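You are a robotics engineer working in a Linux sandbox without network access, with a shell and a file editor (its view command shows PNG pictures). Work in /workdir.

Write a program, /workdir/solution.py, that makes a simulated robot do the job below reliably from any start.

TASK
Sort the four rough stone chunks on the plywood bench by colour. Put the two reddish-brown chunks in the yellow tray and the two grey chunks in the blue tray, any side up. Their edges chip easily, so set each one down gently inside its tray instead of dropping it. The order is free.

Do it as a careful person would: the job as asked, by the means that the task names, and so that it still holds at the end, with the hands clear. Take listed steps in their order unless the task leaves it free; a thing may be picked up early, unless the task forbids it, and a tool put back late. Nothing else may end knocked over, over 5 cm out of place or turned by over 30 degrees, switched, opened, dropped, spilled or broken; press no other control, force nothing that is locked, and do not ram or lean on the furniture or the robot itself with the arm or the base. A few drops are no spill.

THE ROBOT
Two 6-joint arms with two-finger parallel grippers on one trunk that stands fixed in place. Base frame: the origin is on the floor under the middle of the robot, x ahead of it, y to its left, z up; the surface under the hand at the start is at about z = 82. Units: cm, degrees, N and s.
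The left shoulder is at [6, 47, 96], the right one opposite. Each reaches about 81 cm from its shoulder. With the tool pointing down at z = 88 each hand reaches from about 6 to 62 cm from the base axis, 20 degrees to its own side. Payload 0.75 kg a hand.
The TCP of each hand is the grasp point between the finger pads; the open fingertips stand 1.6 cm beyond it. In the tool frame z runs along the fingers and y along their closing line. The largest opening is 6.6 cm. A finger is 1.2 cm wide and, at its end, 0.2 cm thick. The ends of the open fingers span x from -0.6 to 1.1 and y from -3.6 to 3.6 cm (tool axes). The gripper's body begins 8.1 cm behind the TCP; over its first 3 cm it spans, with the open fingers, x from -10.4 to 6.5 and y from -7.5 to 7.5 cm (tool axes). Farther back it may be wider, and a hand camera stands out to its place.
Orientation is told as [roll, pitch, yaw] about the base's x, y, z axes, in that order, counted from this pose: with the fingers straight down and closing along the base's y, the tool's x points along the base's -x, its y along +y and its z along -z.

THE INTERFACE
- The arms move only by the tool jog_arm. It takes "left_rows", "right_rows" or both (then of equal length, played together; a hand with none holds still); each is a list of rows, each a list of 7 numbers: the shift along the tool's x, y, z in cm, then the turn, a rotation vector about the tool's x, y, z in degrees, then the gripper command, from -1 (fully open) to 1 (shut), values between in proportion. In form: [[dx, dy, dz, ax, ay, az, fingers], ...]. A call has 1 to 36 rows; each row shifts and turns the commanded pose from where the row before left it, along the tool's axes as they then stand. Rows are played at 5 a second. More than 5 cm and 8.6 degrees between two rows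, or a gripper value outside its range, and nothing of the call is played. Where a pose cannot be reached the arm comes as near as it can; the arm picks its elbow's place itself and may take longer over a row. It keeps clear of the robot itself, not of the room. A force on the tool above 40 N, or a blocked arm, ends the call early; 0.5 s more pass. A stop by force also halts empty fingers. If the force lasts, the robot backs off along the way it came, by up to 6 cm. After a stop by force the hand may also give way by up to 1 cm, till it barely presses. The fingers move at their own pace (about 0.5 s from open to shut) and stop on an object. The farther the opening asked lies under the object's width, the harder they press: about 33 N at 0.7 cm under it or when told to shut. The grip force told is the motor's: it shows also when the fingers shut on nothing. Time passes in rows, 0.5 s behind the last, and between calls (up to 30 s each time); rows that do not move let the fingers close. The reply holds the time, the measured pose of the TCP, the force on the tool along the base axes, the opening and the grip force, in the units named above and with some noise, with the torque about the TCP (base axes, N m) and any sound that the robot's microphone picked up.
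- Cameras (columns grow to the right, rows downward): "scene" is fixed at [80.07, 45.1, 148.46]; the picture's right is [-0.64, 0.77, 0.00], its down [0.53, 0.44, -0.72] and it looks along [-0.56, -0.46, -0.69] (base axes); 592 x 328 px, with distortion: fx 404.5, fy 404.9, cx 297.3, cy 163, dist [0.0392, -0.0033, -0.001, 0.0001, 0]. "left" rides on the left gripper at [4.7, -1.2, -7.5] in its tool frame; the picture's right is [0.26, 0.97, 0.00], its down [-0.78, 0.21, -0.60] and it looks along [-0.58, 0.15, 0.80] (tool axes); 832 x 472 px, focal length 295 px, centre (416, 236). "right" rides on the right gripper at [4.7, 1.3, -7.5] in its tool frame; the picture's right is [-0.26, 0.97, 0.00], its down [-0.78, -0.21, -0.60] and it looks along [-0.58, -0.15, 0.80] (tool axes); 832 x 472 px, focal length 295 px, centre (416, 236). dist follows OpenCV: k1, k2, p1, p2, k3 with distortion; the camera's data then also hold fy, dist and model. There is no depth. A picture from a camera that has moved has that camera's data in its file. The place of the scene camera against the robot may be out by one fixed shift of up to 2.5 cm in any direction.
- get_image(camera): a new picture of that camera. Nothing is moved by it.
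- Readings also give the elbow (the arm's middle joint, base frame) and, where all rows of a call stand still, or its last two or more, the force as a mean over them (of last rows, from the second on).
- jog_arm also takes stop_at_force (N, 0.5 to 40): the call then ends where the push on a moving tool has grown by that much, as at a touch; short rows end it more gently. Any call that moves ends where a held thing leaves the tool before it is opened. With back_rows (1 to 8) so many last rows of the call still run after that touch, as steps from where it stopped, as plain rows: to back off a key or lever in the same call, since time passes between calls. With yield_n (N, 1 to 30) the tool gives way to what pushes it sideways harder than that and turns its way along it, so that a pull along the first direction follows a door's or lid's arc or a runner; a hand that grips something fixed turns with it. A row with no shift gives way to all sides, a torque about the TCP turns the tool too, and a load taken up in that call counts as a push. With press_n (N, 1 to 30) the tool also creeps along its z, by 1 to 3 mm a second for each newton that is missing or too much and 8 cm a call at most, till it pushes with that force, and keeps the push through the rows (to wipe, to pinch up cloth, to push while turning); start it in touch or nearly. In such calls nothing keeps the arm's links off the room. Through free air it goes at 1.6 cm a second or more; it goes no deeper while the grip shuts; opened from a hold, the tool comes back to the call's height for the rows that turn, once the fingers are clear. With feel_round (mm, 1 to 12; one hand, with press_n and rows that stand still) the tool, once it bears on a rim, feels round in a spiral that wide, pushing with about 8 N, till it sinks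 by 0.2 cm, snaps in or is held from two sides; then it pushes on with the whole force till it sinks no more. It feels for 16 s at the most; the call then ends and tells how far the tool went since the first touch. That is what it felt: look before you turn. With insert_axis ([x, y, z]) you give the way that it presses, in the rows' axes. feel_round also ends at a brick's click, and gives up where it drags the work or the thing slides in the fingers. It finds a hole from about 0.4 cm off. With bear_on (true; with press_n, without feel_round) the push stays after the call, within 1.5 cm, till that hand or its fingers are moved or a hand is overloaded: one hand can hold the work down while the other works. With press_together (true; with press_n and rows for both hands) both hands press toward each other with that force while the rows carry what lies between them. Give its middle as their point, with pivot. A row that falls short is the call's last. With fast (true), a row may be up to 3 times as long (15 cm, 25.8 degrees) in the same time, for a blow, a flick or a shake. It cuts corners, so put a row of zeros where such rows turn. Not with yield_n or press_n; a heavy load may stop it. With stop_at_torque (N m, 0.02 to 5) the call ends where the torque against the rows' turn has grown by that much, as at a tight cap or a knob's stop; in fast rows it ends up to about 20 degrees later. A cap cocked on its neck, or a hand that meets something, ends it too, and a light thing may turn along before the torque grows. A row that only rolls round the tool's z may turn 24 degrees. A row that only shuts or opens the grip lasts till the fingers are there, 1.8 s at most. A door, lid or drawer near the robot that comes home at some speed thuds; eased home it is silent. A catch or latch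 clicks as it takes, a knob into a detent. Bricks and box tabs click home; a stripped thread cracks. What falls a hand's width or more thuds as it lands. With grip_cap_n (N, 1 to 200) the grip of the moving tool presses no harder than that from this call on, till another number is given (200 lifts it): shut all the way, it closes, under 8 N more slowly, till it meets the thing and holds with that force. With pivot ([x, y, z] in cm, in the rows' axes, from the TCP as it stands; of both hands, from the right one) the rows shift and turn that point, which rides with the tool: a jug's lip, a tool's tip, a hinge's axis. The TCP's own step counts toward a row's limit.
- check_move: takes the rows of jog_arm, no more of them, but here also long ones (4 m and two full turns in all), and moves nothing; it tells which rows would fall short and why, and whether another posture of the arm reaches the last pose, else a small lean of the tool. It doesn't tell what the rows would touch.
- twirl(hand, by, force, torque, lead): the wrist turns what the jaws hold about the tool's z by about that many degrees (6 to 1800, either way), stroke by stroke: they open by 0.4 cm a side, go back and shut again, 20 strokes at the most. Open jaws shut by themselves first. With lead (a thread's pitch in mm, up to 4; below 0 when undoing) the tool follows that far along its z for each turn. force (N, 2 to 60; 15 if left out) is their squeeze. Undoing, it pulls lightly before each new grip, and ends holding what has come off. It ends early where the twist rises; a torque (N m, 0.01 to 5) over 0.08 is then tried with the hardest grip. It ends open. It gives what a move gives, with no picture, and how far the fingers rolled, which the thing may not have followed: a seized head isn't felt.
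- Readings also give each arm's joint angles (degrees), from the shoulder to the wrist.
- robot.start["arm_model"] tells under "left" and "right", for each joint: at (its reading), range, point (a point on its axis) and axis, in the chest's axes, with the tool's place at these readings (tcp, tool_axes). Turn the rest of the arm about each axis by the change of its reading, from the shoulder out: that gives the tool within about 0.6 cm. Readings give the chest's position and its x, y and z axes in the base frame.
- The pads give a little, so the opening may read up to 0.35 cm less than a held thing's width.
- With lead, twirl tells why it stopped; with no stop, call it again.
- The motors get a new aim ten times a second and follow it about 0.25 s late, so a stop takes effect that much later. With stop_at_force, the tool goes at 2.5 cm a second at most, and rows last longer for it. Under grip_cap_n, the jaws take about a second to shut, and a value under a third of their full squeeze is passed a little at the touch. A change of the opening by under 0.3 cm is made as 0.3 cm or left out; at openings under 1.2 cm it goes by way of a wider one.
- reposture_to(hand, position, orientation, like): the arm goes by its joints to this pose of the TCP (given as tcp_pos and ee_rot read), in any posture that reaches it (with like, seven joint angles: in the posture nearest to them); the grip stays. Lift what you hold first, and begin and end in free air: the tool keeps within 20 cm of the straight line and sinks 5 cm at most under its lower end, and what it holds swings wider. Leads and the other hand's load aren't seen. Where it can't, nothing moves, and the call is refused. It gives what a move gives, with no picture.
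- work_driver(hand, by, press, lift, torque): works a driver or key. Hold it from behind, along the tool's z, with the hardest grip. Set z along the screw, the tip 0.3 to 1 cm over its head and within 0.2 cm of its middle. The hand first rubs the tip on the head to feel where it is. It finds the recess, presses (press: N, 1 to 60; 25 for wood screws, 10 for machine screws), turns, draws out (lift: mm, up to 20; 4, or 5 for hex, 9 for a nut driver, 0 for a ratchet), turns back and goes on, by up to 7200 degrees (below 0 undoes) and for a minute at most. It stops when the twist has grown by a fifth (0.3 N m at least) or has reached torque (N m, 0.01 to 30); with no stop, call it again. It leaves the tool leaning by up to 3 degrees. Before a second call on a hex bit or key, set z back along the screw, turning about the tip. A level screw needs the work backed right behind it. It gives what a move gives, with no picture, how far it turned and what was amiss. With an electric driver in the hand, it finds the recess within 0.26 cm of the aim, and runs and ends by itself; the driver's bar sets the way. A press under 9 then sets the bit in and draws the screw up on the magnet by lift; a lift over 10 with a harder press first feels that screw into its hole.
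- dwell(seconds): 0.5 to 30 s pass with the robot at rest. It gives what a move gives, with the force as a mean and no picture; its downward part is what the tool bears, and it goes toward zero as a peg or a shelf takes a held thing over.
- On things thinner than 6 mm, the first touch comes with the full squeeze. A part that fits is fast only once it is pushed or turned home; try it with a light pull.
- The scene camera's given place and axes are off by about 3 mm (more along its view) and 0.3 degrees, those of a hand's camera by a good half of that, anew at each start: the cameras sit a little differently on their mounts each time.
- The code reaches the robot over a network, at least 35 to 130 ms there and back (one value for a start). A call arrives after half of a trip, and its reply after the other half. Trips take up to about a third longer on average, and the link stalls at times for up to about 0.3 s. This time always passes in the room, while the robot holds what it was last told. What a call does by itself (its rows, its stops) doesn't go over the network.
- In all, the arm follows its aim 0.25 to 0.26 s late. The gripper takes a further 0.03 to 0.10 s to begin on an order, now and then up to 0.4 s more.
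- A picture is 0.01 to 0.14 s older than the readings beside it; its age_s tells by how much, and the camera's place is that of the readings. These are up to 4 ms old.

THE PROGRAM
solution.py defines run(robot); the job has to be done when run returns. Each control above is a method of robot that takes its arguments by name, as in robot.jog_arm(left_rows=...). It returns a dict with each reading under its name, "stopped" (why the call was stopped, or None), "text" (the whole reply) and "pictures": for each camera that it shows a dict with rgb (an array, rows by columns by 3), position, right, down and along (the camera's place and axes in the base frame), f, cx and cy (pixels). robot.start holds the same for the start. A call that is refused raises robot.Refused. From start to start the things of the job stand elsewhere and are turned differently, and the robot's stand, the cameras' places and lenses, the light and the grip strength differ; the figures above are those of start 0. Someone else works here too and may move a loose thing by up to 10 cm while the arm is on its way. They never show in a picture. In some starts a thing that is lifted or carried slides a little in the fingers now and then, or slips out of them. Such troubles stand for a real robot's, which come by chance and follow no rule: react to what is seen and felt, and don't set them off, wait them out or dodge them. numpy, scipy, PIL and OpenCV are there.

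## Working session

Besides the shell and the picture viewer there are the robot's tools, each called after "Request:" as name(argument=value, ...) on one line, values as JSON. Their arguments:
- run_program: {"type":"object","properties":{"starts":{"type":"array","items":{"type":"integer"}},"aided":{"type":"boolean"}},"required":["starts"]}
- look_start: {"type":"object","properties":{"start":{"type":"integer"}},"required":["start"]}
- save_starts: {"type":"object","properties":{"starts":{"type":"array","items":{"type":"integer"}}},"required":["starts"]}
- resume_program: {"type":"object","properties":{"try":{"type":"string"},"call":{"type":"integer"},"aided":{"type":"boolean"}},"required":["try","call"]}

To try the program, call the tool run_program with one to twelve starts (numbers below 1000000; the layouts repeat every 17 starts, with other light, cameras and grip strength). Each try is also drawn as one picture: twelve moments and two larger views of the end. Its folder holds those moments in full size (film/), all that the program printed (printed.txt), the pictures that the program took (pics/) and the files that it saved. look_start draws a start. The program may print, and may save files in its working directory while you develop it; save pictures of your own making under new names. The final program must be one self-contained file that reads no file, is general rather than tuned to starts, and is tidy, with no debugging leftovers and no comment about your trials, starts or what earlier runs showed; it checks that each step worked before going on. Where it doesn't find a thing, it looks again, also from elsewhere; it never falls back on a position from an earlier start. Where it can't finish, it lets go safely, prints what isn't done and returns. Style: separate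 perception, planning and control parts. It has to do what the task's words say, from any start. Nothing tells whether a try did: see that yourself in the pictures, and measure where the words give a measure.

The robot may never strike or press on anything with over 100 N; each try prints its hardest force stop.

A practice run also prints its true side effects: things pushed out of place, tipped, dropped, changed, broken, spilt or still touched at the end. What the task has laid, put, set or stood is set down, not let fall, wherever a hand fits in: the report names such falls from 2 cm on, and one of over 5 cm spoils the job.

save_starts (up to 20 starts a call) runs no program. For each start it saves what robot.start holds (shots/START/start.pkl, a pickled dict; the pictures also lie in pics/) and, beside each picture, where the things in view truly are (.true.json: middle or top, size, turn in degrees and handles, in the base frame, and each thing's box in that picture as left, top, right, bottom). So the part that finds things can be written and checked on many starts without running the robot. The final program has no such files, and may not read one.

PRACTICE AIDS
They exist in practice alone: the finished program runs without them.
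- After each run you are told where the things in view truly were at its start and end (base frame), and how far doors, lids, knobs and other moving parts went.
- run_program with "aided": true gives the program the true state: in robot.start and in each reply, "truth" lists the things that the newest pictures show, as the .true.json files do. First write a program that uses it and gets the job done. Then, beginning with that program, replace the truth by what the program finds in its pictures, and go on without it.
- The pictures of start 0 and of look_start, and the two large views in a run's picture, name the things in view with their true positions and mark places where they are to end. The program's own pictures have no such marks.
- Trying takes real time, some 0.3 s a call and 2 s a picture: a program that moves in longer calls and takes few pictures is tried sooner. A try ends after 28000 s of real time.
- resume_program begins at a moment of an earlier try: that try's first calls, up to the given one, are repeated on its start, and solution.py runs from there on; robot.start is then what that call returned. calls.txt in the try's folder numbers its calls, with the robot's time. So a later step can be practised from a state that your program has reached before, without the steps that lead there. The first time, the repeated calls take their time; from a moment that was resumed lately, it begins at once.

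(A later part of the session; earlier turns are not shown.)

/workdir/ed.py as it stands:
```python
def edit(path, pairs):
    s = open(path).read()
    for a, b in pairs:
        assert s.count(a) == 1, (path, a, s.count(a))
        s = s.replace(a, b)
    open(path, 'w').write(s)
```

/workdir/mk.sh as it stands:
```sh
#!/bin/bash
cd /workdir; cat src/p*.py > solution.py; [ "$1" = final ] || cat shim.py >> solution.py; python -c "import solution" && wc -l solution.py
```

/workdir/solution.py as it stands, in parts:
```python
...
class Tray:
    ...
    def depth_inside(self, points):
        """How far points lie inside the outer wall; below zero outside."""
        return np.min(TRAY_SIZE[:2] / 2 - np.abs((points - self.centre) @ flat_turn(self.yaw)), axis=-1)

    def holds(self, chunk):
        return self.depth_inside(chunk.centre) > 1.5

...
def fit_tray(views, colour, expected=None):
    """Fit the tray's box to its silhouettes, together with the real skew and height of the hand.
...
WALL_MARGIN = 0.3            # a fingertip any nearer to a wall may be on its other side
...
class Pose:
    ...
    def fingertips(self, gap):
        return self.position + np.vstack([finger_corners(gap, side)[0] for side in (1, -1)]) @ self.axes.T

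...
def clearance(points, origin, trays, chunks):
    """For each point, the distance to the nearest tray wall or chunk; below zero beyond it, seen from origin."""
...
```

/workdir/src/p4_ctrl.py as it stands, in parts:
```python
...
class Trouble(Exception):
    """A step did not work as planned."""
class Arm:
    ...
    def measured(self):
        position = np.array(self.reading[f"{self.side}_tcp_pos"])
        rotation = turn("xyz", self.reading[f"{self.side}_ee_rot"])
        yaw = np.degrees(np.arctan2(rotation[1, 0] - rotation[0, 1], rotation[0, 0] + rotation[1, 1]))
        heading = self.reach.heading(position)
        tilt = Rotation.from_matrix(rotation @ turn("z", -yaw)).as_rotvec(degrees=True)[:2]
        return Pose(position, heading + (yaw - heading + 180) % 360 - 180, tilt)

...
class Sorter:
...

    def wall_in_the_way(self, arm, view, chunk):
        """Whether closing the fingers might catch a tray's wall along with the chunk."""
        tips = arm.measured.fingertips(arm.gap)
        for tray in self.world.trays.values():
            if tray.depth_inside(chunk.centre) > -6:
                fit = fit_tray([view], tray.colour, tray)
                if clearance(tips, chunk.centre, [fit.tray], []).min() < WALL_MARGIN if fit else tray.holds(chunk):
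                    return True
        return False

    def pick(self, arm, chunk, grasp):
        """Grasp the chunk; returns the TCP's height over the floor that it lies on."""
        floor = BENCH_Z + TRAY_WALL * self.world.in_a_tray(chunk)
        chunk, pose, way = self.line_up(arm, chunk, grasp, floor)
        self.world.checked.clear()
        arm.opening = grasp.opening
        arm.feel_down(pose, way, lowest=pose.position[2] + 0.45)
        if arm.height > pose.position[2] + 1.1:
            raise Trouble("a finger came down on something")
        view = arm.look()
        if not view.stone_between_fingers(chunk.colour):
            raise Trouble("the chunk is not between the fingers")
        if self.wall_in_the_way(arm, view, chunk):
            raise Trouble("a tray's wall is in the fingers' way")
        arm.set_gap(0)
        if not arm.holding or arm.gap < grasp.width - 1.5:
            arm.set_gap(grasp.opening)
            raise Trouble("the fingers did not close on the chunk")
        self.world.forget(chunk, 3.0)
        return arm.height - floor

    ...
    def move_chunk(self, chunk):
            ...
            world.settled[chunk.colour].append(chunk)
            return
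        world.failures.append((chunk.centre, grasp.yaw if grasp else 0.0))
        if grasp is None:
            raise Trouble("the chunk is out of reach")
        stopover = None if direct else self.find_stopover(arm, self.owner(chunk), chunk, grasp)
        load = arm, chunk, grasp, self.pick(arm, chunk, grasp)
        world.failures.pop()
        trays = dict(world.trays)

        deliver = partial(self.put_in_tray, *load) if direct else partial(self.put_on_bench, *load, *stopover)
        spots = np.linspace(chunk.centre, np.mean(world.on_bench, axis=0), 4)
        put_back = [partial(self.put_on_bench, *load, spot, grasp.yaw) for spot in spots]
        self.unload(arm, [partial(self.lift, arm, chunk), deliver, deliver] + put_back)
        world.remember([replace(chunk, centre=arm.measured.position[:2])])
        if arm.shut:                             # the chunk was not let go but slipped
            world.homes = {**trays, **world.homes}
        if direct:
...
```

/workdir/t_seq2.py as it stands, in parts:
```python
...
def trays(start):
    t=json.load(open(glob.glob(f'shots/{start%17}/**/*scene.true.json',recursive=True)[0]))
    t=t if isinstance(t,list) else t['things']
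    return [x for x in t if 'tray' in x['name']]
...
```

```bash
cd /workdir && python3 - <<'EOF'
from ed import edit
edit('src/p4_ctrl.py', [
('''    def wall_in_the_way(self, arm, view, chunk):
        """Whether closing the fingers might catch a tray's wall along with the chunk."""
        tips = arm.measured.fingertips(arm.gap)
        for tray in self.world.trays.values():
            if tray.depth_inside(chunk.centre) > -6:
                fit = fit_tray([view], tray.colour, tray)
                if clearance(tips, chunk.centre, [fit.tray], []).min() < WALL_MARGIN if fit else tray.holds(chunk):
                    return True
        return False
''', '''    def check_walls(self, arm, view, chunk):
        """Make sure that closing the fingers will not catch a tray's wall along with the chunk."""
        tips = arm.measured.fingertips(arm.gap)
        for tray in self.world.trays.values():
            if tray.depth_inside(chunk.centre) < -6:
                continue
            fit = fit_tray([view], tray.colour, tray)
            if fit is None and tray.holds(chunk):
                raise Trouble("the walls round the chunk do not show")
            if fit and clearance(tips, chunk.centre, [fit.tray], []).min() < WALL_MARGIN:
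                raise Trouble("a tray's wall may stand between the fingers")
'''),
('''        if self.wall_in_the_way(arm, view, chunk):
            raise Trouble("a tray's wall is in the fingers' way")
''', '''        self.check_walls(arm, view, chunk)
'''),
('''        trays = dict(world.trays)
''', '''        trays = {colour: world.trays[colour] for colour in world.located}
'''),
])
EOF
./mk.sh final && cp solution.py final_v5.py && diff final_v4.py final_v5.py; python3 -m pyflakes solution.py 2>&1 | head; awk 'length>120' solution.py; grep -n -i "truth\|open(\|pickle\|inject\|shim" solution.py
```

```text
1359 solution.py
163a164,166
>     def is_near(self, other, shift, degrees):
>         return distance(self.centre, other.centre) < shift and abs(nearest_half_turn(self.yaw - other.yaw, 0)) < degrees
> 
505a509,510
> WALL_OPENING = 3.6           # of fingers that come down astride a tray's wall
> WALL_MARGIN = 0.3            # a fingertip any nearer to a wall may be on its other side
532a538,540
>     def fingertips(self, gap):
>         return self.position + np.vstack([finger_corners(gap, side)[0] for side in (1, -1)]) @ self.axes.T
> 
625a634
>     clear: bool = False      # the open hand touches no tray and no other chunk
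633,634c642
<         tips = pose.position + np.vstack([finger_corners(self.opening, side)[0] for side in (1, -1)]) @ axes.T
<         return pose.shifted(axes[:, 2] * (floor - tips[:, 2].min()) / axes[2, 2])
---
>         return pose.shifted(axes[:, 2] * (floor - pose.fingertips(self.opening)[:, 2].min()) / axes[2, 2])
661c669,672
<             points = grasp.pose(chunk.centre).hand_points(grasp.opening)
---
>             pose = grasp.pose(chunk.centre)
>             points = pose.hand_points(grasp.opening)
>             room = clearance(points, chunk.centre, trays, others)
>             grasp.clear = room.min() > 0
663c674,675
<             cost += 1.2 * (2.3 - (grasp.opening - width)) + crowding(clearance(points, chunk.centre, trays, others))
---
>             cost += 1.2 * (2.3 - (grasp.opening - width)) + crowding(room)
>             cost += 10 * max(WALL_MARGIN - clearance(pose.fingertips(grasp.opening), chunk.centre, trays, []).min(), 0)
716a729,744
> def plan_slide(reach, tray, home, other_trays, chunks):
>     """Two poses of a hand astride one wall of the tray: where it stands, and where it is to stand."""
>     home = replace(home, yaw=nearest_half_turn(home.yaw, tray.yaw))
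>     end, side = (TRAY_SIZE[:2] - TRAY_WALL) / 2
>     holds = [(point, 0) for point in grid((0, -3, 3), (-side, side))]
>     holds += itertools.product(grid((-end, end), (0,)), (-90, 90))
>     options = []
>     for point, swing in holds:
>         poses = [Pose.of(at_height(place.centre + flat_turn(place.yaw) @ point, RIM_Z), place.yaw + swing)
>                  for place in (tray, home)]
>         cost = crowding(clearance(poses[0].hand_points(WALL_OPENING), tray.centre, other_trays, chunks))
>         cost += sum(reach.lean_needed(pose) / 4 + abs(pose.yaw - reach.heading(tray.centre)) / 90 for pose in poses)
>         options.append((cost, poses))
>     return min(options, key=lambda option: option[0])[1]
> 
> 
727a756
> MAX_SLIDES = 3
768a798,801
>     def shut(self):
>         return self.opening == 0
> 
>     @property
770c803
<         return self.opening == 0 and self.gap > 1.8
---
>         return self.shut and self.gap > 1.8
782,783c815,816
<         """Go through the poses, one row each; returns why the call was stopped, if it was."""
<         held, rows = self.holding, []
---
>         """Go through the poses, one row each."""
>         rows = []
794a828,832
> 
>     def _follow(self, poses):
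>         """Jog with the grip unchanged; returns why the call was stopped, if it was."""
>         held = self.holding
>         self._jog(poses)
806c844
<             stopped = self._jog(path[first:first + 36])
---
>             stopped = self._follow(path[first:first + 36])
845c883
<             stopped = self._jog([on_way(self.aim.position[2] - step)])
---
>             stopped = self._follow([on_way(self.aim.position[2] - step)])
851c889
<                 self._jog([self.aim.shifted(-0.6 * way)])
---
>                 self._follow([self.aim.shifted(-0.6 * way)])
869c907,908
<         self.settled = {colour: [] for colour in TRAY_FOR}       # chunks set down in their tray
---
>         self.homes = {}                          # the trays as they stood before a chunk slipped
>         self.settled = {colour: [] for colour in TRAY_FOR}       # chunks that are to stay in their tray
880a920,923
>     def knocked_aside(self):
>         return [colour for colour, home in self.homes.items()
>                 if colour not in self.lost and not self.trays[colour].is_near(home, 3.0, 18)]
> 
968,969c1011,1012
<     def inspect_tray(self, colour):
<         """Look into a tray with an empty hand: where it stands and what lies in it."""
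---
>     def look_into(self, colour, swing):
>         """Locate a tray with an empty hand, turned by swing from its length; returns the chunks in and round it."""
974,975c1017,1020
<             tray = replace(tray, yaw=nearest_half_turn(tray.yaw, arm.reach.heading(tray.centre)))
<             view = arm.look_at(at_height(tray.centre, RIM_Z), tray.yaw, height=100, slope=0.42)
---
>             heading = arm.reach.heading(tray.centre)
>             tray = replace(tray, yaw=nearest_half_turn(tray.yaw, heading))
>             yaw = nearest_half_turn(tray.yaw + swing, heading)
>             view = arm.look_at(at_height(tray.centre, RIM_Z), yaw, height=100, slope=0.42)
982c1027
<             if distance(fit.tray.centre, tray.centre) < 4 and abs(nearest_half_turn(fit.tray.yaw - tray.yaw, 0)) < 20:
---
>             if fit.tray.is_near(tray, 4.0, 20):
984c1029,1041
<         chunks = [chunk for chunk in view.chunks(fit.camera) if fit.tray.depth_inside(chunk.centre) > -6]
---
>         return [chunk for chunk in view.chunks(fit.camera) if fit.tray.depth_inside(chunk.centre) > -6]
> 
>     def inspect_tray(self, colour):
>         """See where a tray stands and what lies in it; if that is less than expected, also from its side."""
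>         world = self.world
> 
>         def count(chunks):
>             return sum(map(world.trays[colour].holds, chunks))
> 
>         expected, chunks = count(world.chunks()), self.look_into(colour, 0)
>         if count(chunks) < expected:
>             chunks = max(chunks, self.look_into(colour, 90), key=count)
>         tray = world.trays[colour]
986,987c1043,1044
<                                  if chunk.colour == colour and fit.tray.holds(chunk) and world.is_settled(chunk)]
<         world.loose = [chunk for chunk in world.loose if not fit.tray.holds(chunk)]
---
>                                  if chunk.colour == colour and tray.holds(chunk) and world.is_settled(chunk)]
>         world.loose = [chunk for chunk in world.loose if not tray.holds(chunk)]
989c1046
<         world.on_bench += list((fit.tray.corners() + 3 * fit.tray.centre) / 4)
---
>         world.on_bench += list((tray.corners() + 3 * tray.centre) / 4)
1088a1146,1157
>     def check_walls(self, arm, view, chunk):
>         """Make sure that closing the fingers will not catch a tray's wall along with the chunk."""
>         tips = arm.measured.fingertips(arm.gap)
>         for tray in self.world.trays.values():
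>             if tray.depth_inside(chunk.centre) < -6:
>                 continue
>             fit = fit_tray([view], tray.colour, tray)
>             if fit is None and tray.holds(chunk):
>                 raise Trouble("the walls round the chunk do not show")
>             if fit and clearance(tips, chunk.centre, [fit.tray], []).min() < WALL_MARGIN:
>                 raise Trouble("a tray's wall may stand between the fingers")
> 
1098c1167,1168
<         if not arm.look().stone_between_fingers(chunk.colour):
---
>         view = arm.look()
>         if not view.stone_between_fingers(chunk.colour):
1099a1170
>         self.check_walls(arm, view, chunk)
1170a1242,1262
>     def slide_back(self, colour):
>         """Take a tray that a slipped chunk has knocked aside by its wall, and slide it to where it stood."""
>         world = self.world
>         tray, home = world.trays[colour], world.homes[colour]
>         arm = self.use(self.arm_at(tray.centre))
>         others = [other for other in world.trays.values() if other is not tray]
>         start, end = plan_slide(arm.reach, tray, home, others, world.chunks())
>         arm.travel(start.raised_to(TRAVEL_Z))
>         arm.opening = WALL_OPENING
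>         world.doubt_tray(colour)
>         if arm.feel_down(start, DOWN, lowest=RIM_Z):
>             raise Trouble("a finger came down on something")
>         try:
>             arm.set_gap(0)
>             if not 0.1 < arm.gap < TRAY_WALL + 0.5:
>                 raise Trouble("the fingers did not close on the tray's wall")
>             arm.move(end.raised_to(arm.aim.position[2]), step=0.6)
>             world.remember_tray(colour, home)
>         finally:
>             arm.let_go()
> 
1205a1298,1302
>         if world.trays[chunk.colour].holds(chunk) and not (grasp and grasp.clear):
>             print("a chunk lies too tight in its own tray to be taken up again, so it stays there")
>             world.forget(chunk, 3.0)
>             world.settled[chunk.colour].append(chunk)
>             return
1211a1309
>         trays = {colour: world.trays[colour] for colour in world.located}
1217a1316,1317
>         if arm.shut:                             # the chunk was not let go but slipped
>             world.homes = {**trays, **world.homes}
1226c1326
<         untried = 2 * searches
---
>         untried, slides = 2 * searches, 0
1237a1338,1340
>                 elif world.knocked_aside() and slides < MAX_SLIDES:
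>                     slides += 1
>                     self.slide_back(world.knocked_aside()[0])
1254a1358,1359
>     for colour in sorter.world.knocked_aside():
>         print(f"Not done: the {TRAY_FOR[colour]} tray is not back where it stood.")
python3.13: No module named pyflakes
```

Request:
run_program(starts=[30600,30601,30602,30603,30604,30605,30606,30607,30608,30609,30610,30611])

```text
start 30600: the program ran to its end; ended at 264 s after 232 calls; force stops 0; side effects: none; picture: runs/041_start30600/film.png
truly, at the start (base frame, cm): rock sample middle [33.5, 16.0, 83.5], turned 84.0 degrees; parts tray middle [35.7, 28.1, 84.0], turned -89.0 degrees; rock sample middle [35.6, 7.5, 83.5], turned -73.0 degrees; parts tray middle [45.8, -8.1, 84.0], turned -92.0 degrees; rock sample middle [48.8, 28.3, 83.5], turned -149.0 degrees; rock sample middle [47.2, 5.9, 83.5], turned 68.0 degrees; battery cell middle [55.7, -12.0, 85.2], turned -70.0 degrees; blue servo horn middle [55.4, 36.5, 86.3], turned to -40.0 degrees (shut -80.0, open 80.0); circuit board middle [55.9, 0.0, 82.8], turned -89.0 degrees; servo middle [55.7, 38.0, 83.8], turned -86.0 degrees; red servo horn middle [56.0, 44.6, 86.3], turned to 50.0 degrees (shut -80.0, open 80.0); circuit board middle [55.9, 20.0, 82.8], turned -92.0 degrees; circuit board middle [55.9, 10.0, 82.8], turned -90.0 degrees; servo middle [55.7, 46.0, 83.8], turned -96.0 degrees; board programmer flash key middle [69.2, -2.5, 86.5], slid to -0.0 (shut 0.0, open 0.3); servo tester dial middle [70.0, 29.0, 88.2], turned to 0.0 degrees (shut 0.0, open 120.0)
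truly, at the end (base frame, cm): rock sample middle [35.9, 31.0, 83.9], turned 82.0 degrees; parts tray middle [35.7, 28.1, 84.0], turned -89.0 degrees; rock sample middle [46.1, -3.4, 83.9], turned -96.0 degrees; parts tray middle [45.9, -7.8, 84.0], turned -92.0 degrees; rock sample middle [35.9, 24.8, 83.9], turned 143.0 degrees; rock sample middle [45.9, -9.7, 83.9], turned 93.0 degrees; blue servo horn middle [55.4, 36.5, 86.3], turned to -40.0 degrees (shut -80.0, open 80.0); red servo horn middle [56.0, 44.6, 86.3], turned to 50.0 degrees (shut -80.0, open 80.0); servo middle [55.7, 46.0, 83.8], turned -96.0 degrees; servo middle [55.7, 38.0, 83.8], turned -86.0 degrees; battery cell middle [55.7, -30.0, 85.2], turned -70.0 degrees; soldering station switch middle [53.8, -59.0, 86.0], turned to -0.0 degrees (shut 0.0, open 24.0); iron lead middle [39.7, -67.1, 82.7]; circuit board middle [55.9, 20.0, 82.8], turned -92.0 degrees; soldering station middle [62.0, -64.0, 87.5], turned -90.0 degrees; encoder test rig zero key middle [73.3, -46.0, 99.5], slid to -0.0 (shut 0.0, open 0.3)
truly, parts that move: blue servo horn turns from -80 (shut) to 80 (open) degrees: -40 at the start, -40 to -40 on the way, -40 at the end; red servo horn turns from -80 (shut) to 80 (open) degrees: 50 at the start, 50 to 50 on the way, 50 at the end; board programmer flash key slides from 0 (shut) to 3 (open) mm: -0 at the start, -0 to -0 on the way, -0 at the end; servo tester dial turns from 0 (shut) to 120 (open) degrees: 0 at the start, 0 to 0 on the way, 0 at the end; cell tester contact arm turns from 0 (shut) to 110 (open) degrees: 110 at the start, 110 to 110 on the way, 110 at the end; cell tester test key slides from 0 (shut) to 3 (open) mm: -0 at the start, -0 to -0 on the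 way, -0 at the end; board programmer firmware dial turns from 0 (shut) to 120 (open) degrees: 0 at the start, 0 to 0 on the way, 0 at the end; board programmer safety lid turns from 0 (shut) to 100 (open) degrees: -0 at the start, -0 to -0 on the way, -0 at the end
Done: 2 of 2 red chunks are known to lie in the yellow tray.
Done: 2 of 2 grey chunks are known to lie in the blue tray.

start 30601: the program ran to its end; ended at 192 s after 189 calls; force stops 0; side effects: none; picture: runs/041_start30601/film.png
truly, at the start (base frame, cm): rock sample middle [33.1, 11.2, 83.5], turned -109.0 degrees; parts tray middle [40.5, 25.3, 84.0], turned -64.0 degrees; rock sample middle [37.1, 1.4, 83.5], turned 11.0 degrees; parts tray middle [46.0, -22.4, 84.0], turned 154.0 degrees; rock sample middle [45.9, 11.3, 83.5], turned 159.0 degrees; rock sample middle [46.7, -0.5, 83.5], turned 39.0 degrees; blue servo horn middle [58.7, 30.4, 86.3], turned to -40.0 degrees (shut -80.0, open 80.0); circuit board middle [59.2, 13.9, 82.8], turned -92.0 degrees; servo middle [59.0, 31.9, 83.8], turned -86.0 degrees; battery cell middle [59.0, -18.1, 85.2], turned -70.0 degrees; circuit board middle [59.2, 3.9, 82.8], turned -90.0 degrees; circuit board middle [59.2, -6.1, 82.8], turned -89.0 degrees; servo tester dial middle [70.0, 19.0, 88.2], turned to 0.0 degrees (shut 0.0, open 120.0); board programmer flash key middle [69.2, -12.5, 86.5], slid to -0.0 (shut 0.0, open 0.3); battery cell middle [59.0, -36.1, 85.2], turned -70.0 degrees; board programmer safety lid middle [71.3, -0.2, 87.6], turned to -0.0 degrees (shut 0.0, open 100.0)
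truly, at the end (base frame, cm): rock sample middle [38.7, 28.2, 83.9], turned -97.0 degrees; parts tray middle [40.0, 25.2, 84.0], turned -64.0 degrees; rock sample middle [49.6, -23.7, 83.9], turned -26.0 degrees; parts tray middle [46.1, -22.4, 84.0], turned 154.0 degrees; rock sample middle [41.9, 22.5, 83.9], turned 106.0 degrees; rock sample middle [43.6, -21.3, 83.9], turned -29.0 degrees; red servo horn middle [59.3, 38.5, 86.3], turned to 50.0 degrees (shut -80.0, open 80.0); battery cell middle [59.0, -36.1, 85.2], turned -70.0 degrees; servo middle [59.0, 39.9, 83.8], turned -96.0 degrees; servo middle [59.0, 31.9, 83.8], turned -86.0 degrees; soldering station switch middle [53.8, -69.0, 86.0], turned to -0.0 degrees (shut 0.0, open 24.0); iron lead middle [39.7, -77.1, 82.7]; battery cell middle [59.0, -18.1, 85.2], turned -70.0 degrees
truly, parts that move: blue servo horn turns from -80 (shut) to 80 (open) degrees: -40 at the start, -40 to -40 on the way, -40 at the end; servo tester dial turns from 0 (shut) to 120 (open) degrees: 0 at the start, 0 to 0 on the way, 0 at the end; board programmer flash key slides from 0 (shut) to 3 (open) mm: -0 at the start, -0 to -0 on the way, -0 at the end; board programmer safety lid turns from 0 (shut) to 100 (open) degrees: -0 at the start, -0 to -0 on the way, -0 at the end; cell tester contact arm turns from 0 (shut) to 110 (open) degrees: 110 at the start, 110 to 110 on the way, 110 at the end; soldering station switch turns from 0 (shut) to 24 (open) degrees: -0 at the start, -0 to -0 on the way, -0 at the end; cell tester test key slides from 0 (shut) to 3 (open) mm: -0 at the start, -0 to -0 on the way, -0 at the end; board programmer firmware dial turns from 0 (shut) to 120 (open) degrees: 0 at the start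, 0 to 0 on the way, 0 at the end
Done: 2 of 2 red chunks are known to lie in the yellow tray.
Done: 2 of 2 grey chunks are known to lie in the blue tray.

start 30602: the program ran to its end; ended at 229 s after 217 calls; force stops 0; side effects: none; picture: runs/041_start30602/film.png
truly, at the start (base frame, cm): rock sample middle [38.9, 11.0, 83.5], turned -128.0 degrees; parts tray middle [43.6, 32.3, 84.0], turned -58.0 degrees; rock sample middle [34.5, -3.0, 83.5], turned 153.0 degrees; parts tray middle [41.6, -23.9, 84.0], turned -19.0 degrees; rock sample middle [48.4, 12.3, 83.5], turned 96.0 degrees; rock sample middle [43.7, 3.6, 83.5], turned 170.0 degrees; circuit board middle [55.2, 15.0, 82.8], turned -92.0 degrees; blue servo horn middle [54.7, 31.5, 86.3], turned to -40.0 degrees (shut -80.0, open 80.0); circuit board middle [55.2, 5.0, 82.8], turned -90.0 degrees; battery cell middle [55.0, -17.0, 85.2], turned -70.0 degrees; circuit board middle [55.2, -5.0, 82.8], turned -89.0 degrees; servo middle [55.0, 33.0, 83.8], turned -86.0 degrees; red servo horn middle [55.3, 39.6, 86.3], turned to 50.0 degrees (shut -80.0, open 80.0); servo middle [55.0, 41.0, 83.8], turned -96.0 degrees; servo tester dial middle [70.0, 24.0, 88.2], turned to 0.0 degrees (shut 0.0, open 120.0); board programmer safety lid middle [71.3, 4.8, 87.6], turned to -0.0 degrees (shut 0.0, open 100.0)
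truly, at the end (base frame, cm): rock sample middle [45.7, 29.0, 83.9], turned -70.0 degrees; parts tray middle [43.5, 32.1, 84.0], turned -59.0 degrees; rock sample middle [45.4, -24.8, 83.9], turned 94.0 degrees; parts tray middle [41.8, -23.8, 84.0], turned -19.0 degrees; rock sample middle [42.5, 33.7, 83.9], turned 78.0 degrees; rock sample middle [40.3, -23.4, 83.9], turned 143.0 degrees; red servo horn middle [55.3, 39.6, 86.3], turned to 50.0 degrees (shut -80.0, open 80.0); battery cell middle [55.0, -35.0, 85.2], turned -70.0 degrees; servo middle [55.0, 41.0, 83.8], turned -96.0 degrees; blue servo horn middle [54.7, 31.5, 86.3], turned to -40.0 degrees (shut -80.0, open 80.0); servo middle [55.0, 33.0, 83.8], turned -86.0 degrees; soldering station switch middle [53.8, -64.0, 86.0], turned to -0.0 degrees (shut 0.0, open 24.0); iron lead middle [39.7, -72.1, 82.7]; battery cell middle [55.0, -17.0, 85.2], turned -70.0 degrees; circuit board middle [55.2, 15.0, 82.8], turned -92.0 degrees; encoder test rig zero key middle [73.3, -51.0, 99.5], slid to -0.0 (shut 0.0, open 0.3)
truly, parts that move: blue servo horn turns from -80 (shut) to 80 (open) degrees: -40 at the start, -40 to -40 on the way, -40 at the end; red servo horn turns from -80 (shut) to 80 (open) degrees: 50 at the start, 50 to 50 on the way, 50 at the end; servo tester dial turns from 0 (shut) to 120 (open) degrees: 0 at the start, 0 to 0 on the way, 0 at the end; board programmer safety lid turns from 0 (shut) to 100 (open) degrees: -0 at the start, -0 to -0 on the way, -0 at the end; board programmer flash key slides from 0 (shut) to 3 (open) mm: -0 at the start, -0 to -0 on the way, -0 at the end; encoder test rig handwheel turns from 0 (shut) to 360 (open) degrees: 0 at the start, 0 to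 0 on the way, 0 at the end; cell tester contact arm turns from 0 (shut) to 110 (open) degrees: 110 at the start, 110 to 110 on the way, 110 at the end; cell tester test key slides from 0 (shut) to 3 (open) mm: -0 at the start, -0 to -0 on the way, -0 at the end
the chunk slipped out of the fingers
Done: 2 of 2 red chunks are known to lie in the yellow tray.
Done: 2 of 2 grey chunks are known to lie in the blue tray.

start 30603: the program ran to its end; ended at 205 s after 193 calls; force stops 0; side effects: none; picture: runs/041_start30603/film.png
truly, at the start (base frame, cm): rock sample middle [33.4, 0.2, 83.5], turned -165.0 degrees; parts tray middle [39.5, 24.2, 84.0], turned -6.0 degrees; rock sample middle [34.2, -6.9, 83.5], turned -177.0 degrees; parts tray middle [38.9, -21.7, 84.0], turned 57.0 degrees; rock sample middle [45.6, 7.6, 83.5], turned 28.0 degrees; rock sample middle [42.0, -3.0, 83.5], turned 101.0 degrees; battery cell middle [55.3, -17.0, 85.2], turned -70.0 degrees; circuit board middle [55.5, -5.0, 82.8], turned -89.0 degrees; circuit board middle [55.5, 15.0, 82.8], turned -92.0 degrees; circuit board middle [55.5, 5.0, 82.8], turned -90.0 degrees; blue servo horn middle [55.0, 31.5, 86.3], turned to -40.0 degrees (shut -80.0, open 80.0); battery cell middle [55.3, -35.0, 85.2], turned -70.0 degrees; servo middle [55.3, 33.0, 83.8], turned -86.0 degrees; board programmer flash key middle [69.2, -7.5, 86.5], slid to -0.0 (shut 0.0, open 0.3); cell tester contact arm middle [72.4, -20.0, 93.5], turned to 110.0 degrees (shut 0.0, open 110.0); servo middle [55.3, 41.0, 83.8], turned -96.0 degrees
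truly, at the end (base frame, cm): rock sample middle [42.4, 23.5, 83.9], turned -30.0 degrees; parts tray middle [39.6, 24.1, 84.0], turned -6.0 degrees; rock sample middle [41.1, -18.7, 83.9], turned 161.0 degrees; parts tray middle [39.1, -21.6, 84.0], turned 57.0 degrees; rock sample middle [36.7, 23.8, 83.9], turned 1.0 degrees; rock sample middle [37.7, -23.7, 83.9], turned 44.0 degrees; red servo horn middle [55.6, 39.6, 86.3], turned to 50.0 degrees (shut -80.0, open 80.0); battery cell middle [55.3, -35.0, 85.2], turned -70.0 degrees; servo middle [55.3, 41.0, 83.8], turned -96.0 degrees; blue servo horn middle [55.0, 31.5, 86.3], turned to -40.0 degrees (shut -80.0, open 80.0); servo middle [55.3, 33.0, 83.8], turned -86.0 degrees; soldering station switch middle [53.8, -64.0, 86.0], turned to -0.0 degrees (shut 0.0, open 24.0); iron lead middle [39.7, -72.1, 82.7]; battery cell middle [55.3, -17.0, 85.2], turned -70.0 degrees; encoder test rig zero key middle [73.3, -51.0, 99.5], slid to -0.0 (shut 0.0, open 0.3); circuit board middle [55.5, 15.0, 82.8], turned -92.0 degrees
truly, parts that move: blue servo horn turns from -80 (shut) to 80 (open) degrees: -40 at the start, -40 to -40 on the way, -40 at the end; board programmer flash key slides from 0 (shut) to 3 (open) mm: -0 at the start, -0 to -0 on the way, -0 at the end; cell tester contact arm turns from 0 (shut) to 110 (open) degrees: 110 at the start, 110 to 110 on the way, 110 at the end; cell tester test key slides from 0 (shut) to 3 (open) mm: -0 at the start, -0 to -0 on the way, -0 at the end; red servo horn turns from -80 (shut) to 80 (open) degrees: 50 at the start, 50 to 50 on the way, 50 at the end; servo tester dial turns from 0 (shut) to 120 (open) degrees: 0 at the start, 0 to 0 on the way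, 0 at the end; board programmer safety lid turns from 0 (shut) to 100 (open) degrees: -0 at the start, -0 to -0 on the way, -0 at the end; board programmer firmware dial turns from 0 (shut) to 120 (open) degrees: 0 at the start, 0 to 0 on the way, 0 at the end
Done: 2 of 2 red chunks are known to lie in the yellow tray.
Done: 2 of 2 grey chunks are known to lie in the blue tray.

start 30604: the program ran to its end; ended at 214 s after 205 calls; force stops 0; side effects: none; picture: runs/041_start30604/film.png
truly, at the start (base frame, cm): rock sample middle [33.3, -1.6, 83.5], turned -101.0 degrees; parts tray middle [46.6, 25.9, 84.0], turned -82.0 degrees; rock sample middle [35.8, -9.4, 83.5], turned 58.0 degrees; parts tray middle [42.8, -24.4, 84.0], turned -120.0 degrees; rock sample middle [40.6, 13.2, 83.5], turned 148.0 degrees; rock sample middle [45.1, -9.7, 83.5], turned -151.0 degrees; blue servo horn middle [58.7, 24.8, 86.3], turned to -40.0 degrees (shut -80.0, open 80.0); servo middle [59.0, 26.3, 83.8], turned -86.0 degrees; red servo horn middle [59.3, 32.9, 86.3], turned to 50.0 degrees (shut -80.0, open 80.0); circuit board middle [59.2, 8.3, 82.8], turned -92.0 degrees; servo middle [59.0, 34.3, 83.8], turned -96.0 degrees; circuit board middle [59.2, -11.7, 82.8], turned -89.0 degrees; battery cell middle [59.0, -23.7, 85.2], turned -70.0 degrees; circuit board middle [59.2, -1.7, 82.8], turned -90.0 degrees; servo tester dial middle [70.0, 19.0, 88.2], turned to 0.0 degrees (shut 0.0, open 120.0); board programmer flash key middle [69.2, -12.5, 86.5], slid to -0.0 (shut 0.0, open 0.3)
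truly, at the end (base frame, cm): rock sample middle [45.8, 29.4, 83.9], turned -110.0 degrees; parts tray middle [46.2, 25.8, 84.0], turned -82.0 degrees; rock sample middle [41.4, -26.1, 83.9], turned 49.0 degrees; parts tray middle [42.9, -24.4, 84.0], turned -120.0 degrees; rock sample middle [46.6, 22.9, 83.9], turned 134.0 degrees; rock sample middle [44.5, -21.3, 83.9], turned -123.0 degrees; battery cell middle [59.0, -41.7, 85.2], turned -70.0 degrees; red servo horn middle [59.3, 32.9, 86.3], turned to 50.0 degrees (shut -80.0, open 80.0); servo middle [59.0, 34.3, 83.8], turned -96.0 degrees; blue servo horn middle [58.7, 24.8, 86.3], turned to -40.0 degrees (shut -80.0, open 80.0); servo middle [59.0, 26.3, 83.8], turned -86.0 degrees; battery cell middle [59.0, -23.7, 85.2], turned -70.0 degrees; iron lead middle [39.7, -77.1, 82.7]
truly, parts that move: blue servo horn turns from -80 (shut) to 80 (open) degrees: -40 at the start, -40 to -40 on the way, -40 at the end; red servo horn turns from -80 (shut) to 80 (open) degrees: 50 at the start, 50 to 50 on the way, 50 at the end; servo tester dial turns from 0 (shut) to 120 (open) degrees: 0 at the start, 0 to 0 on the way, 0 at the end; board programmer flash key slides from 0 (shut) to 3 (open) mm: -0 at the start, -0 to -0 on the way, -0 at the end; cell tester contact arm turns from 0 (shut) to 110 (open) degrees: 110 at the start, 110 to 110 on the way, 110 at the end; cell tester test key slides from 0 (shut) to 3 (open) mm: -0 at the start, -0 to -0 on the way, -0 at the end; board programmer safety lid turns from 0 (shut) to 100 (open) degrees: -0 at the start, -0 to -0 on the way, -0 at the end; board programmer firmware dial turns from 0 (shut) to 120 (open) degrees: 0 at the start, 0 to 0 on the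 way, 0 at the end
the chunk is no longer where it was
Done: 2 of 2 red chunks are known to lie in the yellow tray.
Done: 2 of 2 grey chunks are known to lie in the blue tray.

start 30605: the program ran to its end; ended at 284 s after 271 calls; force stops 0; side effects: none; picture: runs/041_start30605/film.png
truly, at the start (base frame, cm): rock sample middle [43.6, -6.2, 83.5], turned -114.0 degrees; parts tray middle [39.8, 17.1, 84.0], turned 153.0 degrees; rock sample middle [39.8, -16.8, 83.5], turned -168.0 degrees; parts tray middle [43.4, -39.2, 84.0], turned -171.0 degrees; rock sample middle [52.3, -6.5, 83.5], turned 12.0 degrees; rock sample middle [48.1, -18.0, 83.5], turned 92.0 degrees; blue servo horn middle [58.7, 16.9, 86.3], turned to -40.0 degrees (shut -80.0, open 80.0); servo middle [59.0, 18.4, 83.8], turned -86.0 degrees; circuit board middle [59.2, 0.4, 82.8], turned -92.0 degrees; battery cell middle [59.0, -31.6, 85.2], turned -70.0 degrees; red servo horn middle [59.3, 25.0, 86.3], turned to 50.0 degrees (shut -80.0, open 80.0); circuit board middle [59.2, -19.6, 82.8], turned -89.0 degrees; servo middle [59.0, 26.4, 83.8], turned -96.0 degrees; circuit board middle [59.2, -9.6, 82.8], turned -90.0 degrees; board programmer safety lid middle [71.3, 9.8, 87.6], turned to -0.0 degrees (shut 0.0, open 100.0); board programmer flash key middle [69.2, -2.5, 86.5], slid to -0.0 (shut 0.0, open 0.3)
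truly, at the end (base frame, cm): rock sample middle [42.6, 15.6, 83.9], turned -131.0 degrees; parts tray middle [39.8, 17.7, 84.0], turned 153.0 degrees; rock sample middle [41.8, -39.4, 83.9], turned 173.0 degrees; parts tray middle [43.5, -39.2, 84.0], turned -171.0 degrees; rock sample middle [37.9, 18.8, 83.9], turned -1.0 degrees; rock sample middle [47.0, -38.2, 83.9], turned 85.0 degrees; soldering station switch middle [53.8, -59.0, 86.0], turned to -0.0 degrees (shut 0.0, open 24.0); iron lead middle [39.7, -67.1, 82.7]; battery cell middle [59.0, -49.6, 85.2], turned -70.0 degrees; battery cell middle [59.0, -31.6, 85.2], turned -70.0 degrees; red servo horn middle [59.3, 25.0, 86.3], turned to 50.0 degrees (shut -80.0, open 80.0); servo middle [59.0, 26.4, 83.8], turned -96.0 degrees; soldering station middle [62.0, -64.0, 87.5], turned -90.0 degrees; blue servo horn middle [58.7, 16.9, 86.3], turned to -40.0 degrees (shut -80.0, open 80.0); servo middle [59.0, 18.4, 83.8], turned -86.0 degrees; circuit board middle [59.2, -19.6, 82.8], turned -89.0 degrees
truly, parts that move: blue servo horn turns from -80 (shut) to 80 (open) degrees: -40 at the start, -40 to -40 on the way, -40 at the end; red servo horn turns from -80 (shut) to 80 (open) degrees: 50 at the start, 50 to 50 on the way, 50 at the end; board programmer safety lid turns from 0 (shut) to 100 (open) degrees: -0 at the start, -0 to -0 on the way, -0 at the end; board programmer flash key slides from 0 (shut) to 3 (open) mm: -0 at the start, -0 to -0 on the way, -0 at the end; cell tester test key slides from 0 (shut) to 3 (open) mm: -0 at the start, -0 to -0 on the way, -0 at the end; cell tester contact arm turns from 0 (shut) to 110 (open) degrees: 110 at the start, 110 to 110 on the way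, 110 at the end; encoder test rig zero key slides from 0 (shut) to 3 (open) mm: -0 at the start, -0 to -0 on the way, -0 at the end; encoder test rig handwheel turns from 0 (shut) to 360 (open) degrees: 0 at the start, 0 to 0 on the way, 0 at the end
Done: 2 of 2 red chunks are known to lie in the yellow tray.
Done: 2 of 2 grey chunks are known to lie in the blue tray.

start 30606: the program ran to its end; ended at 271 s after 230 calls; force stops 0; side effects: none; picture: runs/041_start30606/film.png
truly, at the start (base frame, cm): rock sample middle [42.8, 12.2, 83.5], turned -97.0 degrees; parts tray middle [45.2, 30.1, 84.0], turned 67.0 degrees; rock sample middle [41.2, 2.1, 83.5], turned -97.0 degrees; parts tray middle [43.9, -14.3, 84.0], turned 33.0 degrees; rock sample middle [50.2, 13.1, 83.5], turned -166.0 degrees; rock sample middle [55.6, 6.2, 83.5], turned 160.0 degrees; blue servo horn middle [63.7, 35.6, 86.3], turned to -40.0 degrees (shut -80.0, open 80.0); servo middle [64.0, 37.1, 83.8], turned -86.0 degrees; red servo horn middle [64.3, 43.7, 86.3], turned to 50.0 degrees (shut -80.0, open 80.0); circuit board middle [64.2, 19.1, 82.8], turned -92.0 degrees; servo middle [64.0, 45.1, 83.8], turned -96.0 degrees; circuit board middle [64.2, 9.1, 82.8], turned -90.0 degrees; servo tester dial middle [75.0, 24.0, 88.2], turned to 0.0 degrees (shut 0.0, open 120.0); battery cell middle [64.0, -12.9, 85.2], turned -70.0 degrees; circuit board middle [64.2, -0.9, 82.8], turned -89.0 degrees
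truly, at the end (base frame, cm): rock sample middle [44.0, 27.5, 83.9], turned 116.0 degrees; parts tray middle [45.3, 30.1, 84.0], turned 67.0 degrees; rock sample middle [46.4, -12.5, 83.9], turned -151.0 degrees; parts tray middle [43.9, -14.4, 84.0], turned 32.0 degrees; rock sample middle [46.2, 33.4, 83.9], turned 111.0 degrees; rock sample middle [41.1, -15.8, 83.9], turned 82.0 degrees; blue servo horn middle [63.7, 35.6, 86.3], turned to -40.0 degrees (shut -80.0, open 80.0); red servo horn middle [64.3, 43.7, 86.3], turned to 50.0 degrees (shut -80.0, open 80.0); iron lead middle [44.7, -72.1, 82.7]; servo middle [64.0, 45.1, 83.8], turned -96.0 degrees; servo middle [64.0, 37.1, 83.8], turned -86.0 degrees; soldering station switch middle [58.8, -64.0, 86.0], turned to -0.0 degrees (shut 0.0, open 24.0); battery cell middle [64.0, -30.9, 85.2], turned -70.0 degrees
truly, parts that move: blue servo horn turns from -80 (shut) to 80 (open) degrees: -40 at the start, -40 to -40 on the way, -40 at the end; red servo horn turns from -80 (shut) to 80 (open) degrees: 50 at the start, 50 to 50 on the way, 50 at the end; servo tester dial turns from 0 (shut) to 120 (open) degrees: 0 at the start, 0 to 0 on the way, 0 at the end; cell tester contact arm turns from 0 (shut) to 110 (open) degrees: 110 at the start, 110 to 110 on the way, 110 at the end; board programmer flash key slides from 0 (shut) to 3 (open) mm: -0 at the start, -0 to -0 on the way, -0 at the end; cell tester test key slides from 0 (shut) to 3 (open) mm: -0 at the start, -0 to -0 on the way, -0 at the end; board programmer firmware dial turns from 0 (shut) to 120 (open) degrees: 0 at the start, 0 to 0 on the way, 0 at the end; board programmer safety lid turns from 0 (shut) to 100 (open) degrees: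 -0 at the start, -0 to -0 on the way, -0 at the end
Done: 2 of 2 red chunks are known to lie in the yellow tray.
Done: 2 of 2 grey chunks are known to lie in the blue tray.

start 30607: the program ran to its end; ended at 198 s after 192 calls; force stops 0; side effects: none; picture: runs/041_start30607/film.png
truly, at the start (base frame, cm): rock sample middle [42.5, 15.6, 83.5], turned 33.0 degrees; parts tray middle [39.6, 29.8, 84.0], turned 122.0 degrees; rock sample middle [34.8, 3.6, 83.5], turned -140.0 degrees; parts tray middle [39.2, -24.6, 84.0], turned 5.0 degrees; rock sample middle [34.0, 11.9, 83.5], turned -132.0 degrees; rock sample middle [47.0, -6.6, 83.5], turned -136.0 degrees; blue servo horn middle [54.9, 26.5, 86.3], turned to -40.0 degrees (shut -80.0, open 80.0); servo middle [55.2, 28.0, 83.8], turned -86.0 degrees; circuit board middle [55.4, 10.0, 82.8], turned -92.0 degrees; red servo horn middle [55.5, 34.6, 86.3], turned to 50.0 degrees (shut -80.0, open 80.0); circuit board middle [55.4, -10.0, 82.8], turned -89.0 degrees; battery cell middle [55.2, -22.0, 85.2], turned -70.0 degrees; servo middle [55.2, 36.0, 83.8], turned -96.0 degrees; circuit board middle [55.4, 0.0, 82.8], turned -90.0 degrees; servo tester dial middle [70.0, 19.0, 88.2], turned to 0.0 degrees (shut 0.0, open 120.0); board programmer flash key middle [69.2, -12.5, 86.5], slid to -0.0 (shut 0.0, open 0.3)
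truly, at the end (base frame, cm): rock sample middle [38.3, 32.1, 83.9], turned 5.0 degrees; parts tray middle [39.7, 30.1, 84.0], turned 122.0 degrees; rock sample middle [35.8, -24.7, 83.9], turned 180.0 degrees; parts tray middle [39.1, -24.8, 84.0], turned 7.0 degrees; rock sample middle [41.5, 26.9, 83.9], turned 131.0 degrees; rock sample middle [42.3, -24.3, 83.9], turned -124.0 degrees; battery cell middle [55.2, -40.0, 85.2], turned -70.0 degrees; red servo horn middle [55.5, 34.6, 86.3], turned to 50.0 degrees (shut -80.0, open 80.0); servo middle [55.2, 36.0, 83.8], turned -96.0 degrees; blue servo horn middle [54.9, 26.5, 86.3], turned to -40.0 degrees (shut -80.0, open 80.0); servo middle [55.2, 28.0, 83.8], turned -86.0 degrees; battery cell middle [55.2, -22.0, 85.2], turned -70.0 degrees; iron lead middle [39.7, -77.1, 82.7]
truly, parts that move: blue servo horn turns from -80 (shut) to 80 (open) degrees: -40 at the start, -40 to -40 on the way, -40 at the end; red servo horn turns from -80 (shut) to 80 (open) degrees: 50 at the start, 50 to 50 on the way, 50 at the end; servo tester dial turns from 0 (shut) to 120 (open) degrees: 0 at the start, 0 to 0 on the way, 0 at the end; board programmer flash key slides from 0 (shut) to 3 (open) mm: -0 at the start, -0 to -0 on the way, -0 at the end; cell tester contact arm turns from 0 (shut) to 110 (open) degrees: 110 at the start, 110 to 110 on the way, 110 at the end; board programmer safety lid turns from 0 (shut) to 100 (open) degrees: -0 at the start, -0 to -0 on the way, -0 at the end; board programmer firmware dial turns from 0 (shut) to 120 (open) degrees: 0 at the start, 0 to 0 on the way, 0 at the end; cell tester test key slides from 0 (shut) to 3 (open) mm: -0 at the start, -0 to -0 on the way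, -0 at the end
Done: 2 of 2 red chunks are known to lie in the yellow tray.
Done: 2 of 2 grey chunks are known to lie in the blue tray.

start 30608: the program ran to its end; ended at 205 s after 190 calls; force stops 0; side effects: none; picture: runs/041_start30608/film.png
truly, at the start (base frame, cm): rock sample middle [36.1, 6.1, 83.5], turned 128.0 degrees; parts tray middle [38.3, 22.5, 84.0], turned -42.0 degrees; rock sample middle [35.4, -2.5, 83.5], turned -107.0 degrees; parts tray middle [40.0, -22.5, 84.0], turned 90.0 degrees; rock sample middle [44.4, 3.7, 83.5], turned -172.0 degrees; rock sample middle [46.6, -3.7, 83.5], turned 38.0 degrees; battery cell middle [54.1, -22.0, 85.2], turned -70.0 degrees; circuit board middle [54.3, -10.0, 82.8], turned -89.0 degrees; circuit board middle [54.3, 10.0, 82.8], turned -92.0 degrees; blue servo horn middle [53.8, 26.5, 86.3], turned to -40.0 degrees (shut -80.0, open 80.0); circuit board middle [54.3, 0.0, 82.8], turned -90.0 degrees; servo middle [54.1, 28.0, 83.8], turned -86.0 degrees; red servo horn middle [54.4, 34.6, 86.3], turned to 50.0 degrees (shut -80.0, open 80.0); servo middle [54.1, 36.0, 83.8], turned -96.0 degrees; board programmer flash key middle [69.2, -12.5, 86.5], slid to -0.0 (shut 0.0, open 0.3); servo tester dial middle [70.0, 19.0, 88.2], turned to 0.0 degrees (shut 0.0, open 120.0)
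truly, at the end (base frame, cm): rock sample middle [36.6, 24.1, 83.9], turned 140.0 degrees; parts tray middle [38.4, 22.5, 84.0], turned -42.0 degrees; rock sample middle [40.0, -18.7, 83.9], turned -95.0 degrees; parts tray middle [40.0, -22.4, 84.0], turned 90.0 degrees; rock sample middle [41.1, 19.9, 83.9], turned -157.0 degrees; rock sample middle [40.1, -24.9, 83.9], turned 94.0 degrees; battery cell middle [54.1, -40.0, 85.2], turned -70.0 degrees; red servo horn middle [54.4, 34.6, 86.3], turned to 50.0 degrees (shut -80.0, open 80.0); servo middle [54.1, 36.0, 83.8], turned -96.0 degrees; blue servo horn middle [53.8, 26.5, 86.3], turned to -40.0 degrees (shut -80.0, open 80.0); servo middle [54.1, 28.0, 83.8], turned -86.0 degrees; battery cell middle [54.1, -22.0, 85.2], turned -70.0 degrees; iron lead middle [39.7, -77.1, 82.7]
truly, parts that move: blue servo horn turns from -80 (shut) to 80 (open) degrees: -40 at the start, -40 to -40 on the way, -40 at the end; red servo horn turns from -80 (shut) to 80 (open) degrees: 50 at the start, 50 to 50 on the way, 50 at the end; board programmer flash key slides from 0 (shut) to 3 (open) mm: -0 at the start, -0 to -0 on the way, -0 at the end; servo tester dial turns from 0 (shut) to 120 (open) degrees: 0 at the start, 0 to 0 on the way, 0 at the end; cell tester contact arm turns from 0 (shut) to 110 (open) degrees: 110 at the start, 110 to 110 on the way, 110 at the end; cell tester test key slides from 0 (shut) to 3 (open) mm: -0 at the start, -0 to -0 on the way, -0 at the end; board programmer firmware dial turns from 0 (shut) to 120 (open) degrees: 0 at the start, 0 to 0 on the way, 0 at the end; board programmer safety lid turns from 0 (shut) to 100 (open) degrees: -0 at the start, -0 to -0 on the way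, -0 at the end
Done: 2 of 2 red chunks are known to lie in the yellow tray.
Done: 2 of 2 grey chunks are known to lie in the blue tray.

start 30609: the program ran to its end; ended at 269 s after 235 calls; force stops 0; side effects: none; picture: runs/041_start30609/film.png
truly, at the start (base frame, cm): rock sample middle [35.2, 8.6, 83.5], turned 22.0 degrees; parts tray middle [37.4, 33.4, 84.0], turned 69.0 degrees; rock sample middle [37.0, 0.8, 83.5], turned -56.0 degrees; parts tray middle [44.3, -18.3, 84.0], turned 80.0 degrees; rock sample middle [46.6, 12.4, 83.5], turned 14.0 degrees; rock sample middle [48.1, 2.3, 83.5], turned -85.0 degrees; battery cell middle [55.4, -17.0, 85.2], turned -70.0 degrees; circuit board middle [55.6, -5.0, 82.8], turned -89.0 degrees; blue servo horn middle [55.1, 31.5, 86.3], turned to -40.0 degrees (shut -80.0, open 80.0); servo middle [55.4, 33.0, 83.8], turned -86.0 degrees; circuit board middle [55.6, 5.0, 82.8], turned -90.0 degrees; red servo horn middle [55.7, 39.6, 86.3], turned to 50.0 degrees (shut -80.0, open 80.0); circuit board middle [55.6, 15.0, 82.8], turned -92.0 degrees; servo middle [55.4, 41.0, 83.8], turned -96.0 degrees; battery cell middle [55.4, -35.0, 85.2], turned -70.0 degrees; board programmer flash key middle [69.2, -7.5, 86.5], slid to -0.0 (shut 0.0, open 0.3)
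truly, at the end (base frame, cm): rock sample middle [38.0, 36.2, 83.9], turned -118.0 degrees; parts tray middle [37.2, 33.5, 84.0], turned 68.0 degrees; rock sample middle [44.9, -14.3, 83.9], turned -115.0 degrees; parts tray middle [43.9, -18.5, 84.0], turned 80.0 degrees; rock sample middle [36.3, 30.4, 83.9], turned -129.0 degrees; rock sample middle [43.7, -20.8, 83.9], turned -100.0 degrees; red servo horn middle [55.7, 39.6, 86.3], turned to 50.0 degrees (shut -80.0, open 80.0); battery cell middle [55.4, -35.0, 85.2], turned -70.0 degrees; servo middle [55.4, 41.0, 83.8], turned -96.0 degrees; blue servo horn middle [55.1, 31.5, 86.3], turned to -40.0 degrees (shut -80.0, open 80.0); servo middle [55.4, 33.0, 83.8], turned -86.0 degrees; soldering station switch middle [53.8, -64.0, 86.0], turned to -0.0 degrees (shut 0.0, open 24.0); iron lead middle [39.7, -72.1, 82.7]; battery cell middle [55.4, -17.0, 85.2], turned -70.0 degrees; circuit board middle [55.6, 15.0, 82.8], turned -92.0 degrees; encoder test rig zero key middle [73.3, -51.0, 99.5], slid to -0.0 (shut 0.0, open 0.3)
truly, parts that move: blue servo horn turns from -80 (shut) to 80 (open) degrees: -40 at the start, -40 to -40 on the way, -40 at the end; red servo horn turns from -80 (shut) to 80 (open) degrees: 50 at the start, 50 to 50 on the way, 50 at the end; board programmer flash key slides from 0 (shut) to 3 (open) mm: -0 at the start, -0 to -0 on the way, -0 at the end; soldering station switch turns from 0 (shut) to 24 (open) degrees: -0 at the start, -0 to -0 on the way, -0 at the end; cell tester contact arm turns from 0 (shut) to 110 (open) degrees: 110 at the start, 110 to 110 on the way, 110 at the end; cell tester test key slides from 0 (shut) to 3 (open) mm: -0 at the start, -0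 to -0 on the way, -0 at the end; servo tester dial turns from 0 (shut) to 120 (open) degrees: 0 at the start, 0 to 0 on the way, 0 at the end; board programmer safety lid turns from 0 (shut) to 100 (open) degrees: -0 at the start, -0 to -0 on the way, -0 at the end
Done: 2 of 2 red chunks are known to lie in the yellow tray.
Done: 2 of 2 grey chunks are known to lie in the blue tray.

start 30610: the program ran to its end; ended at 252 s after 227 calls; force stops 0; side effects: rock was dropped, not set down; picture: runs/041_start30610/film.png
truly, at the start (base frame, cm): rock sample middle [44.8, 9.2, 83.5], turned -80.0 degrees; parts tray middle [46.5, 36.5, 84.0], turned -139.0 degrees; rock sample middle [37.8, -4.9, 83.5], turned -93.0 degrees; parts tray middle [50.9, -18.6, 84.0], turned 3.0 degrees; rock sample middle [54.1, 14.1, 83.5], turned 0.0 degrees; rock sample middle [56.4, 8.0, 83.5], turned -2.0 degrees; blue servo horn middle [63.7, 35.3, 86.3], turned to -40.0 degrees (shut -80.0, open 80.0); battery cell middle [64.0, -13.2, 85.2], turned -70.0 degrees; circuit board middle [64.2, 18.8, 82.8], turned -92.0 degrees; servo middle [64.0, 36.8, 83.8], turned -86.0 degrees; red servo horn middle [64.3, 43.4, 86.3], turned to 50.0 degrees (shut -80.0, open 80.0); circuit board middle [64.2, -1.2, 82.8], turned -89.0 degrees; circuit board middle [64.2, 8.8, 82.8], turned -90.0 degrees; servo middle [64.0, 44.8, 83.8], turned -96.0 degrees; battery cell middle [64.0, -31.2, 85.2], turned -70.0 degrees; servo tester dial middle [75.0, 24.0, 88.2], turned to 0.0 degrees (shut 0.0, open 120.0)
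truly, at the end (base frame, cm): rock sample middle [48.2, 38.2, 83.9], turned 76.0 degrees; parts tray middle [46.1, 36.9, 84.0], turned -140.0 degrees; rock sample middle [46.8, -20.5, 83.9], turned -177.0 degrees; parts tray middle [50.8, -18.5, 84.0], turned 3.0 degrees; rock sample middle [43.3, 33.5, 83.9], turned 56.0 degrees; rock sample middle [54.0, -18.9, 83.9], turned -53.0 degrees; red servo horn middle [64.3, 43.4, 86.3], turned to 50.0 degrees (shut -80.0, open 80.0); servo middle [64.0, 44.8, 83.8], turned -96.0 degrees; iron lead middle [44.7, -72.1, 82.7]; soldering station switch middle [58.8, -64.0, 86.0], turned to -0.0 degrees (shut 0.0, open 24.0); battery cell middle [64.0, -31.2, 85.2], turned -70.0 degrees
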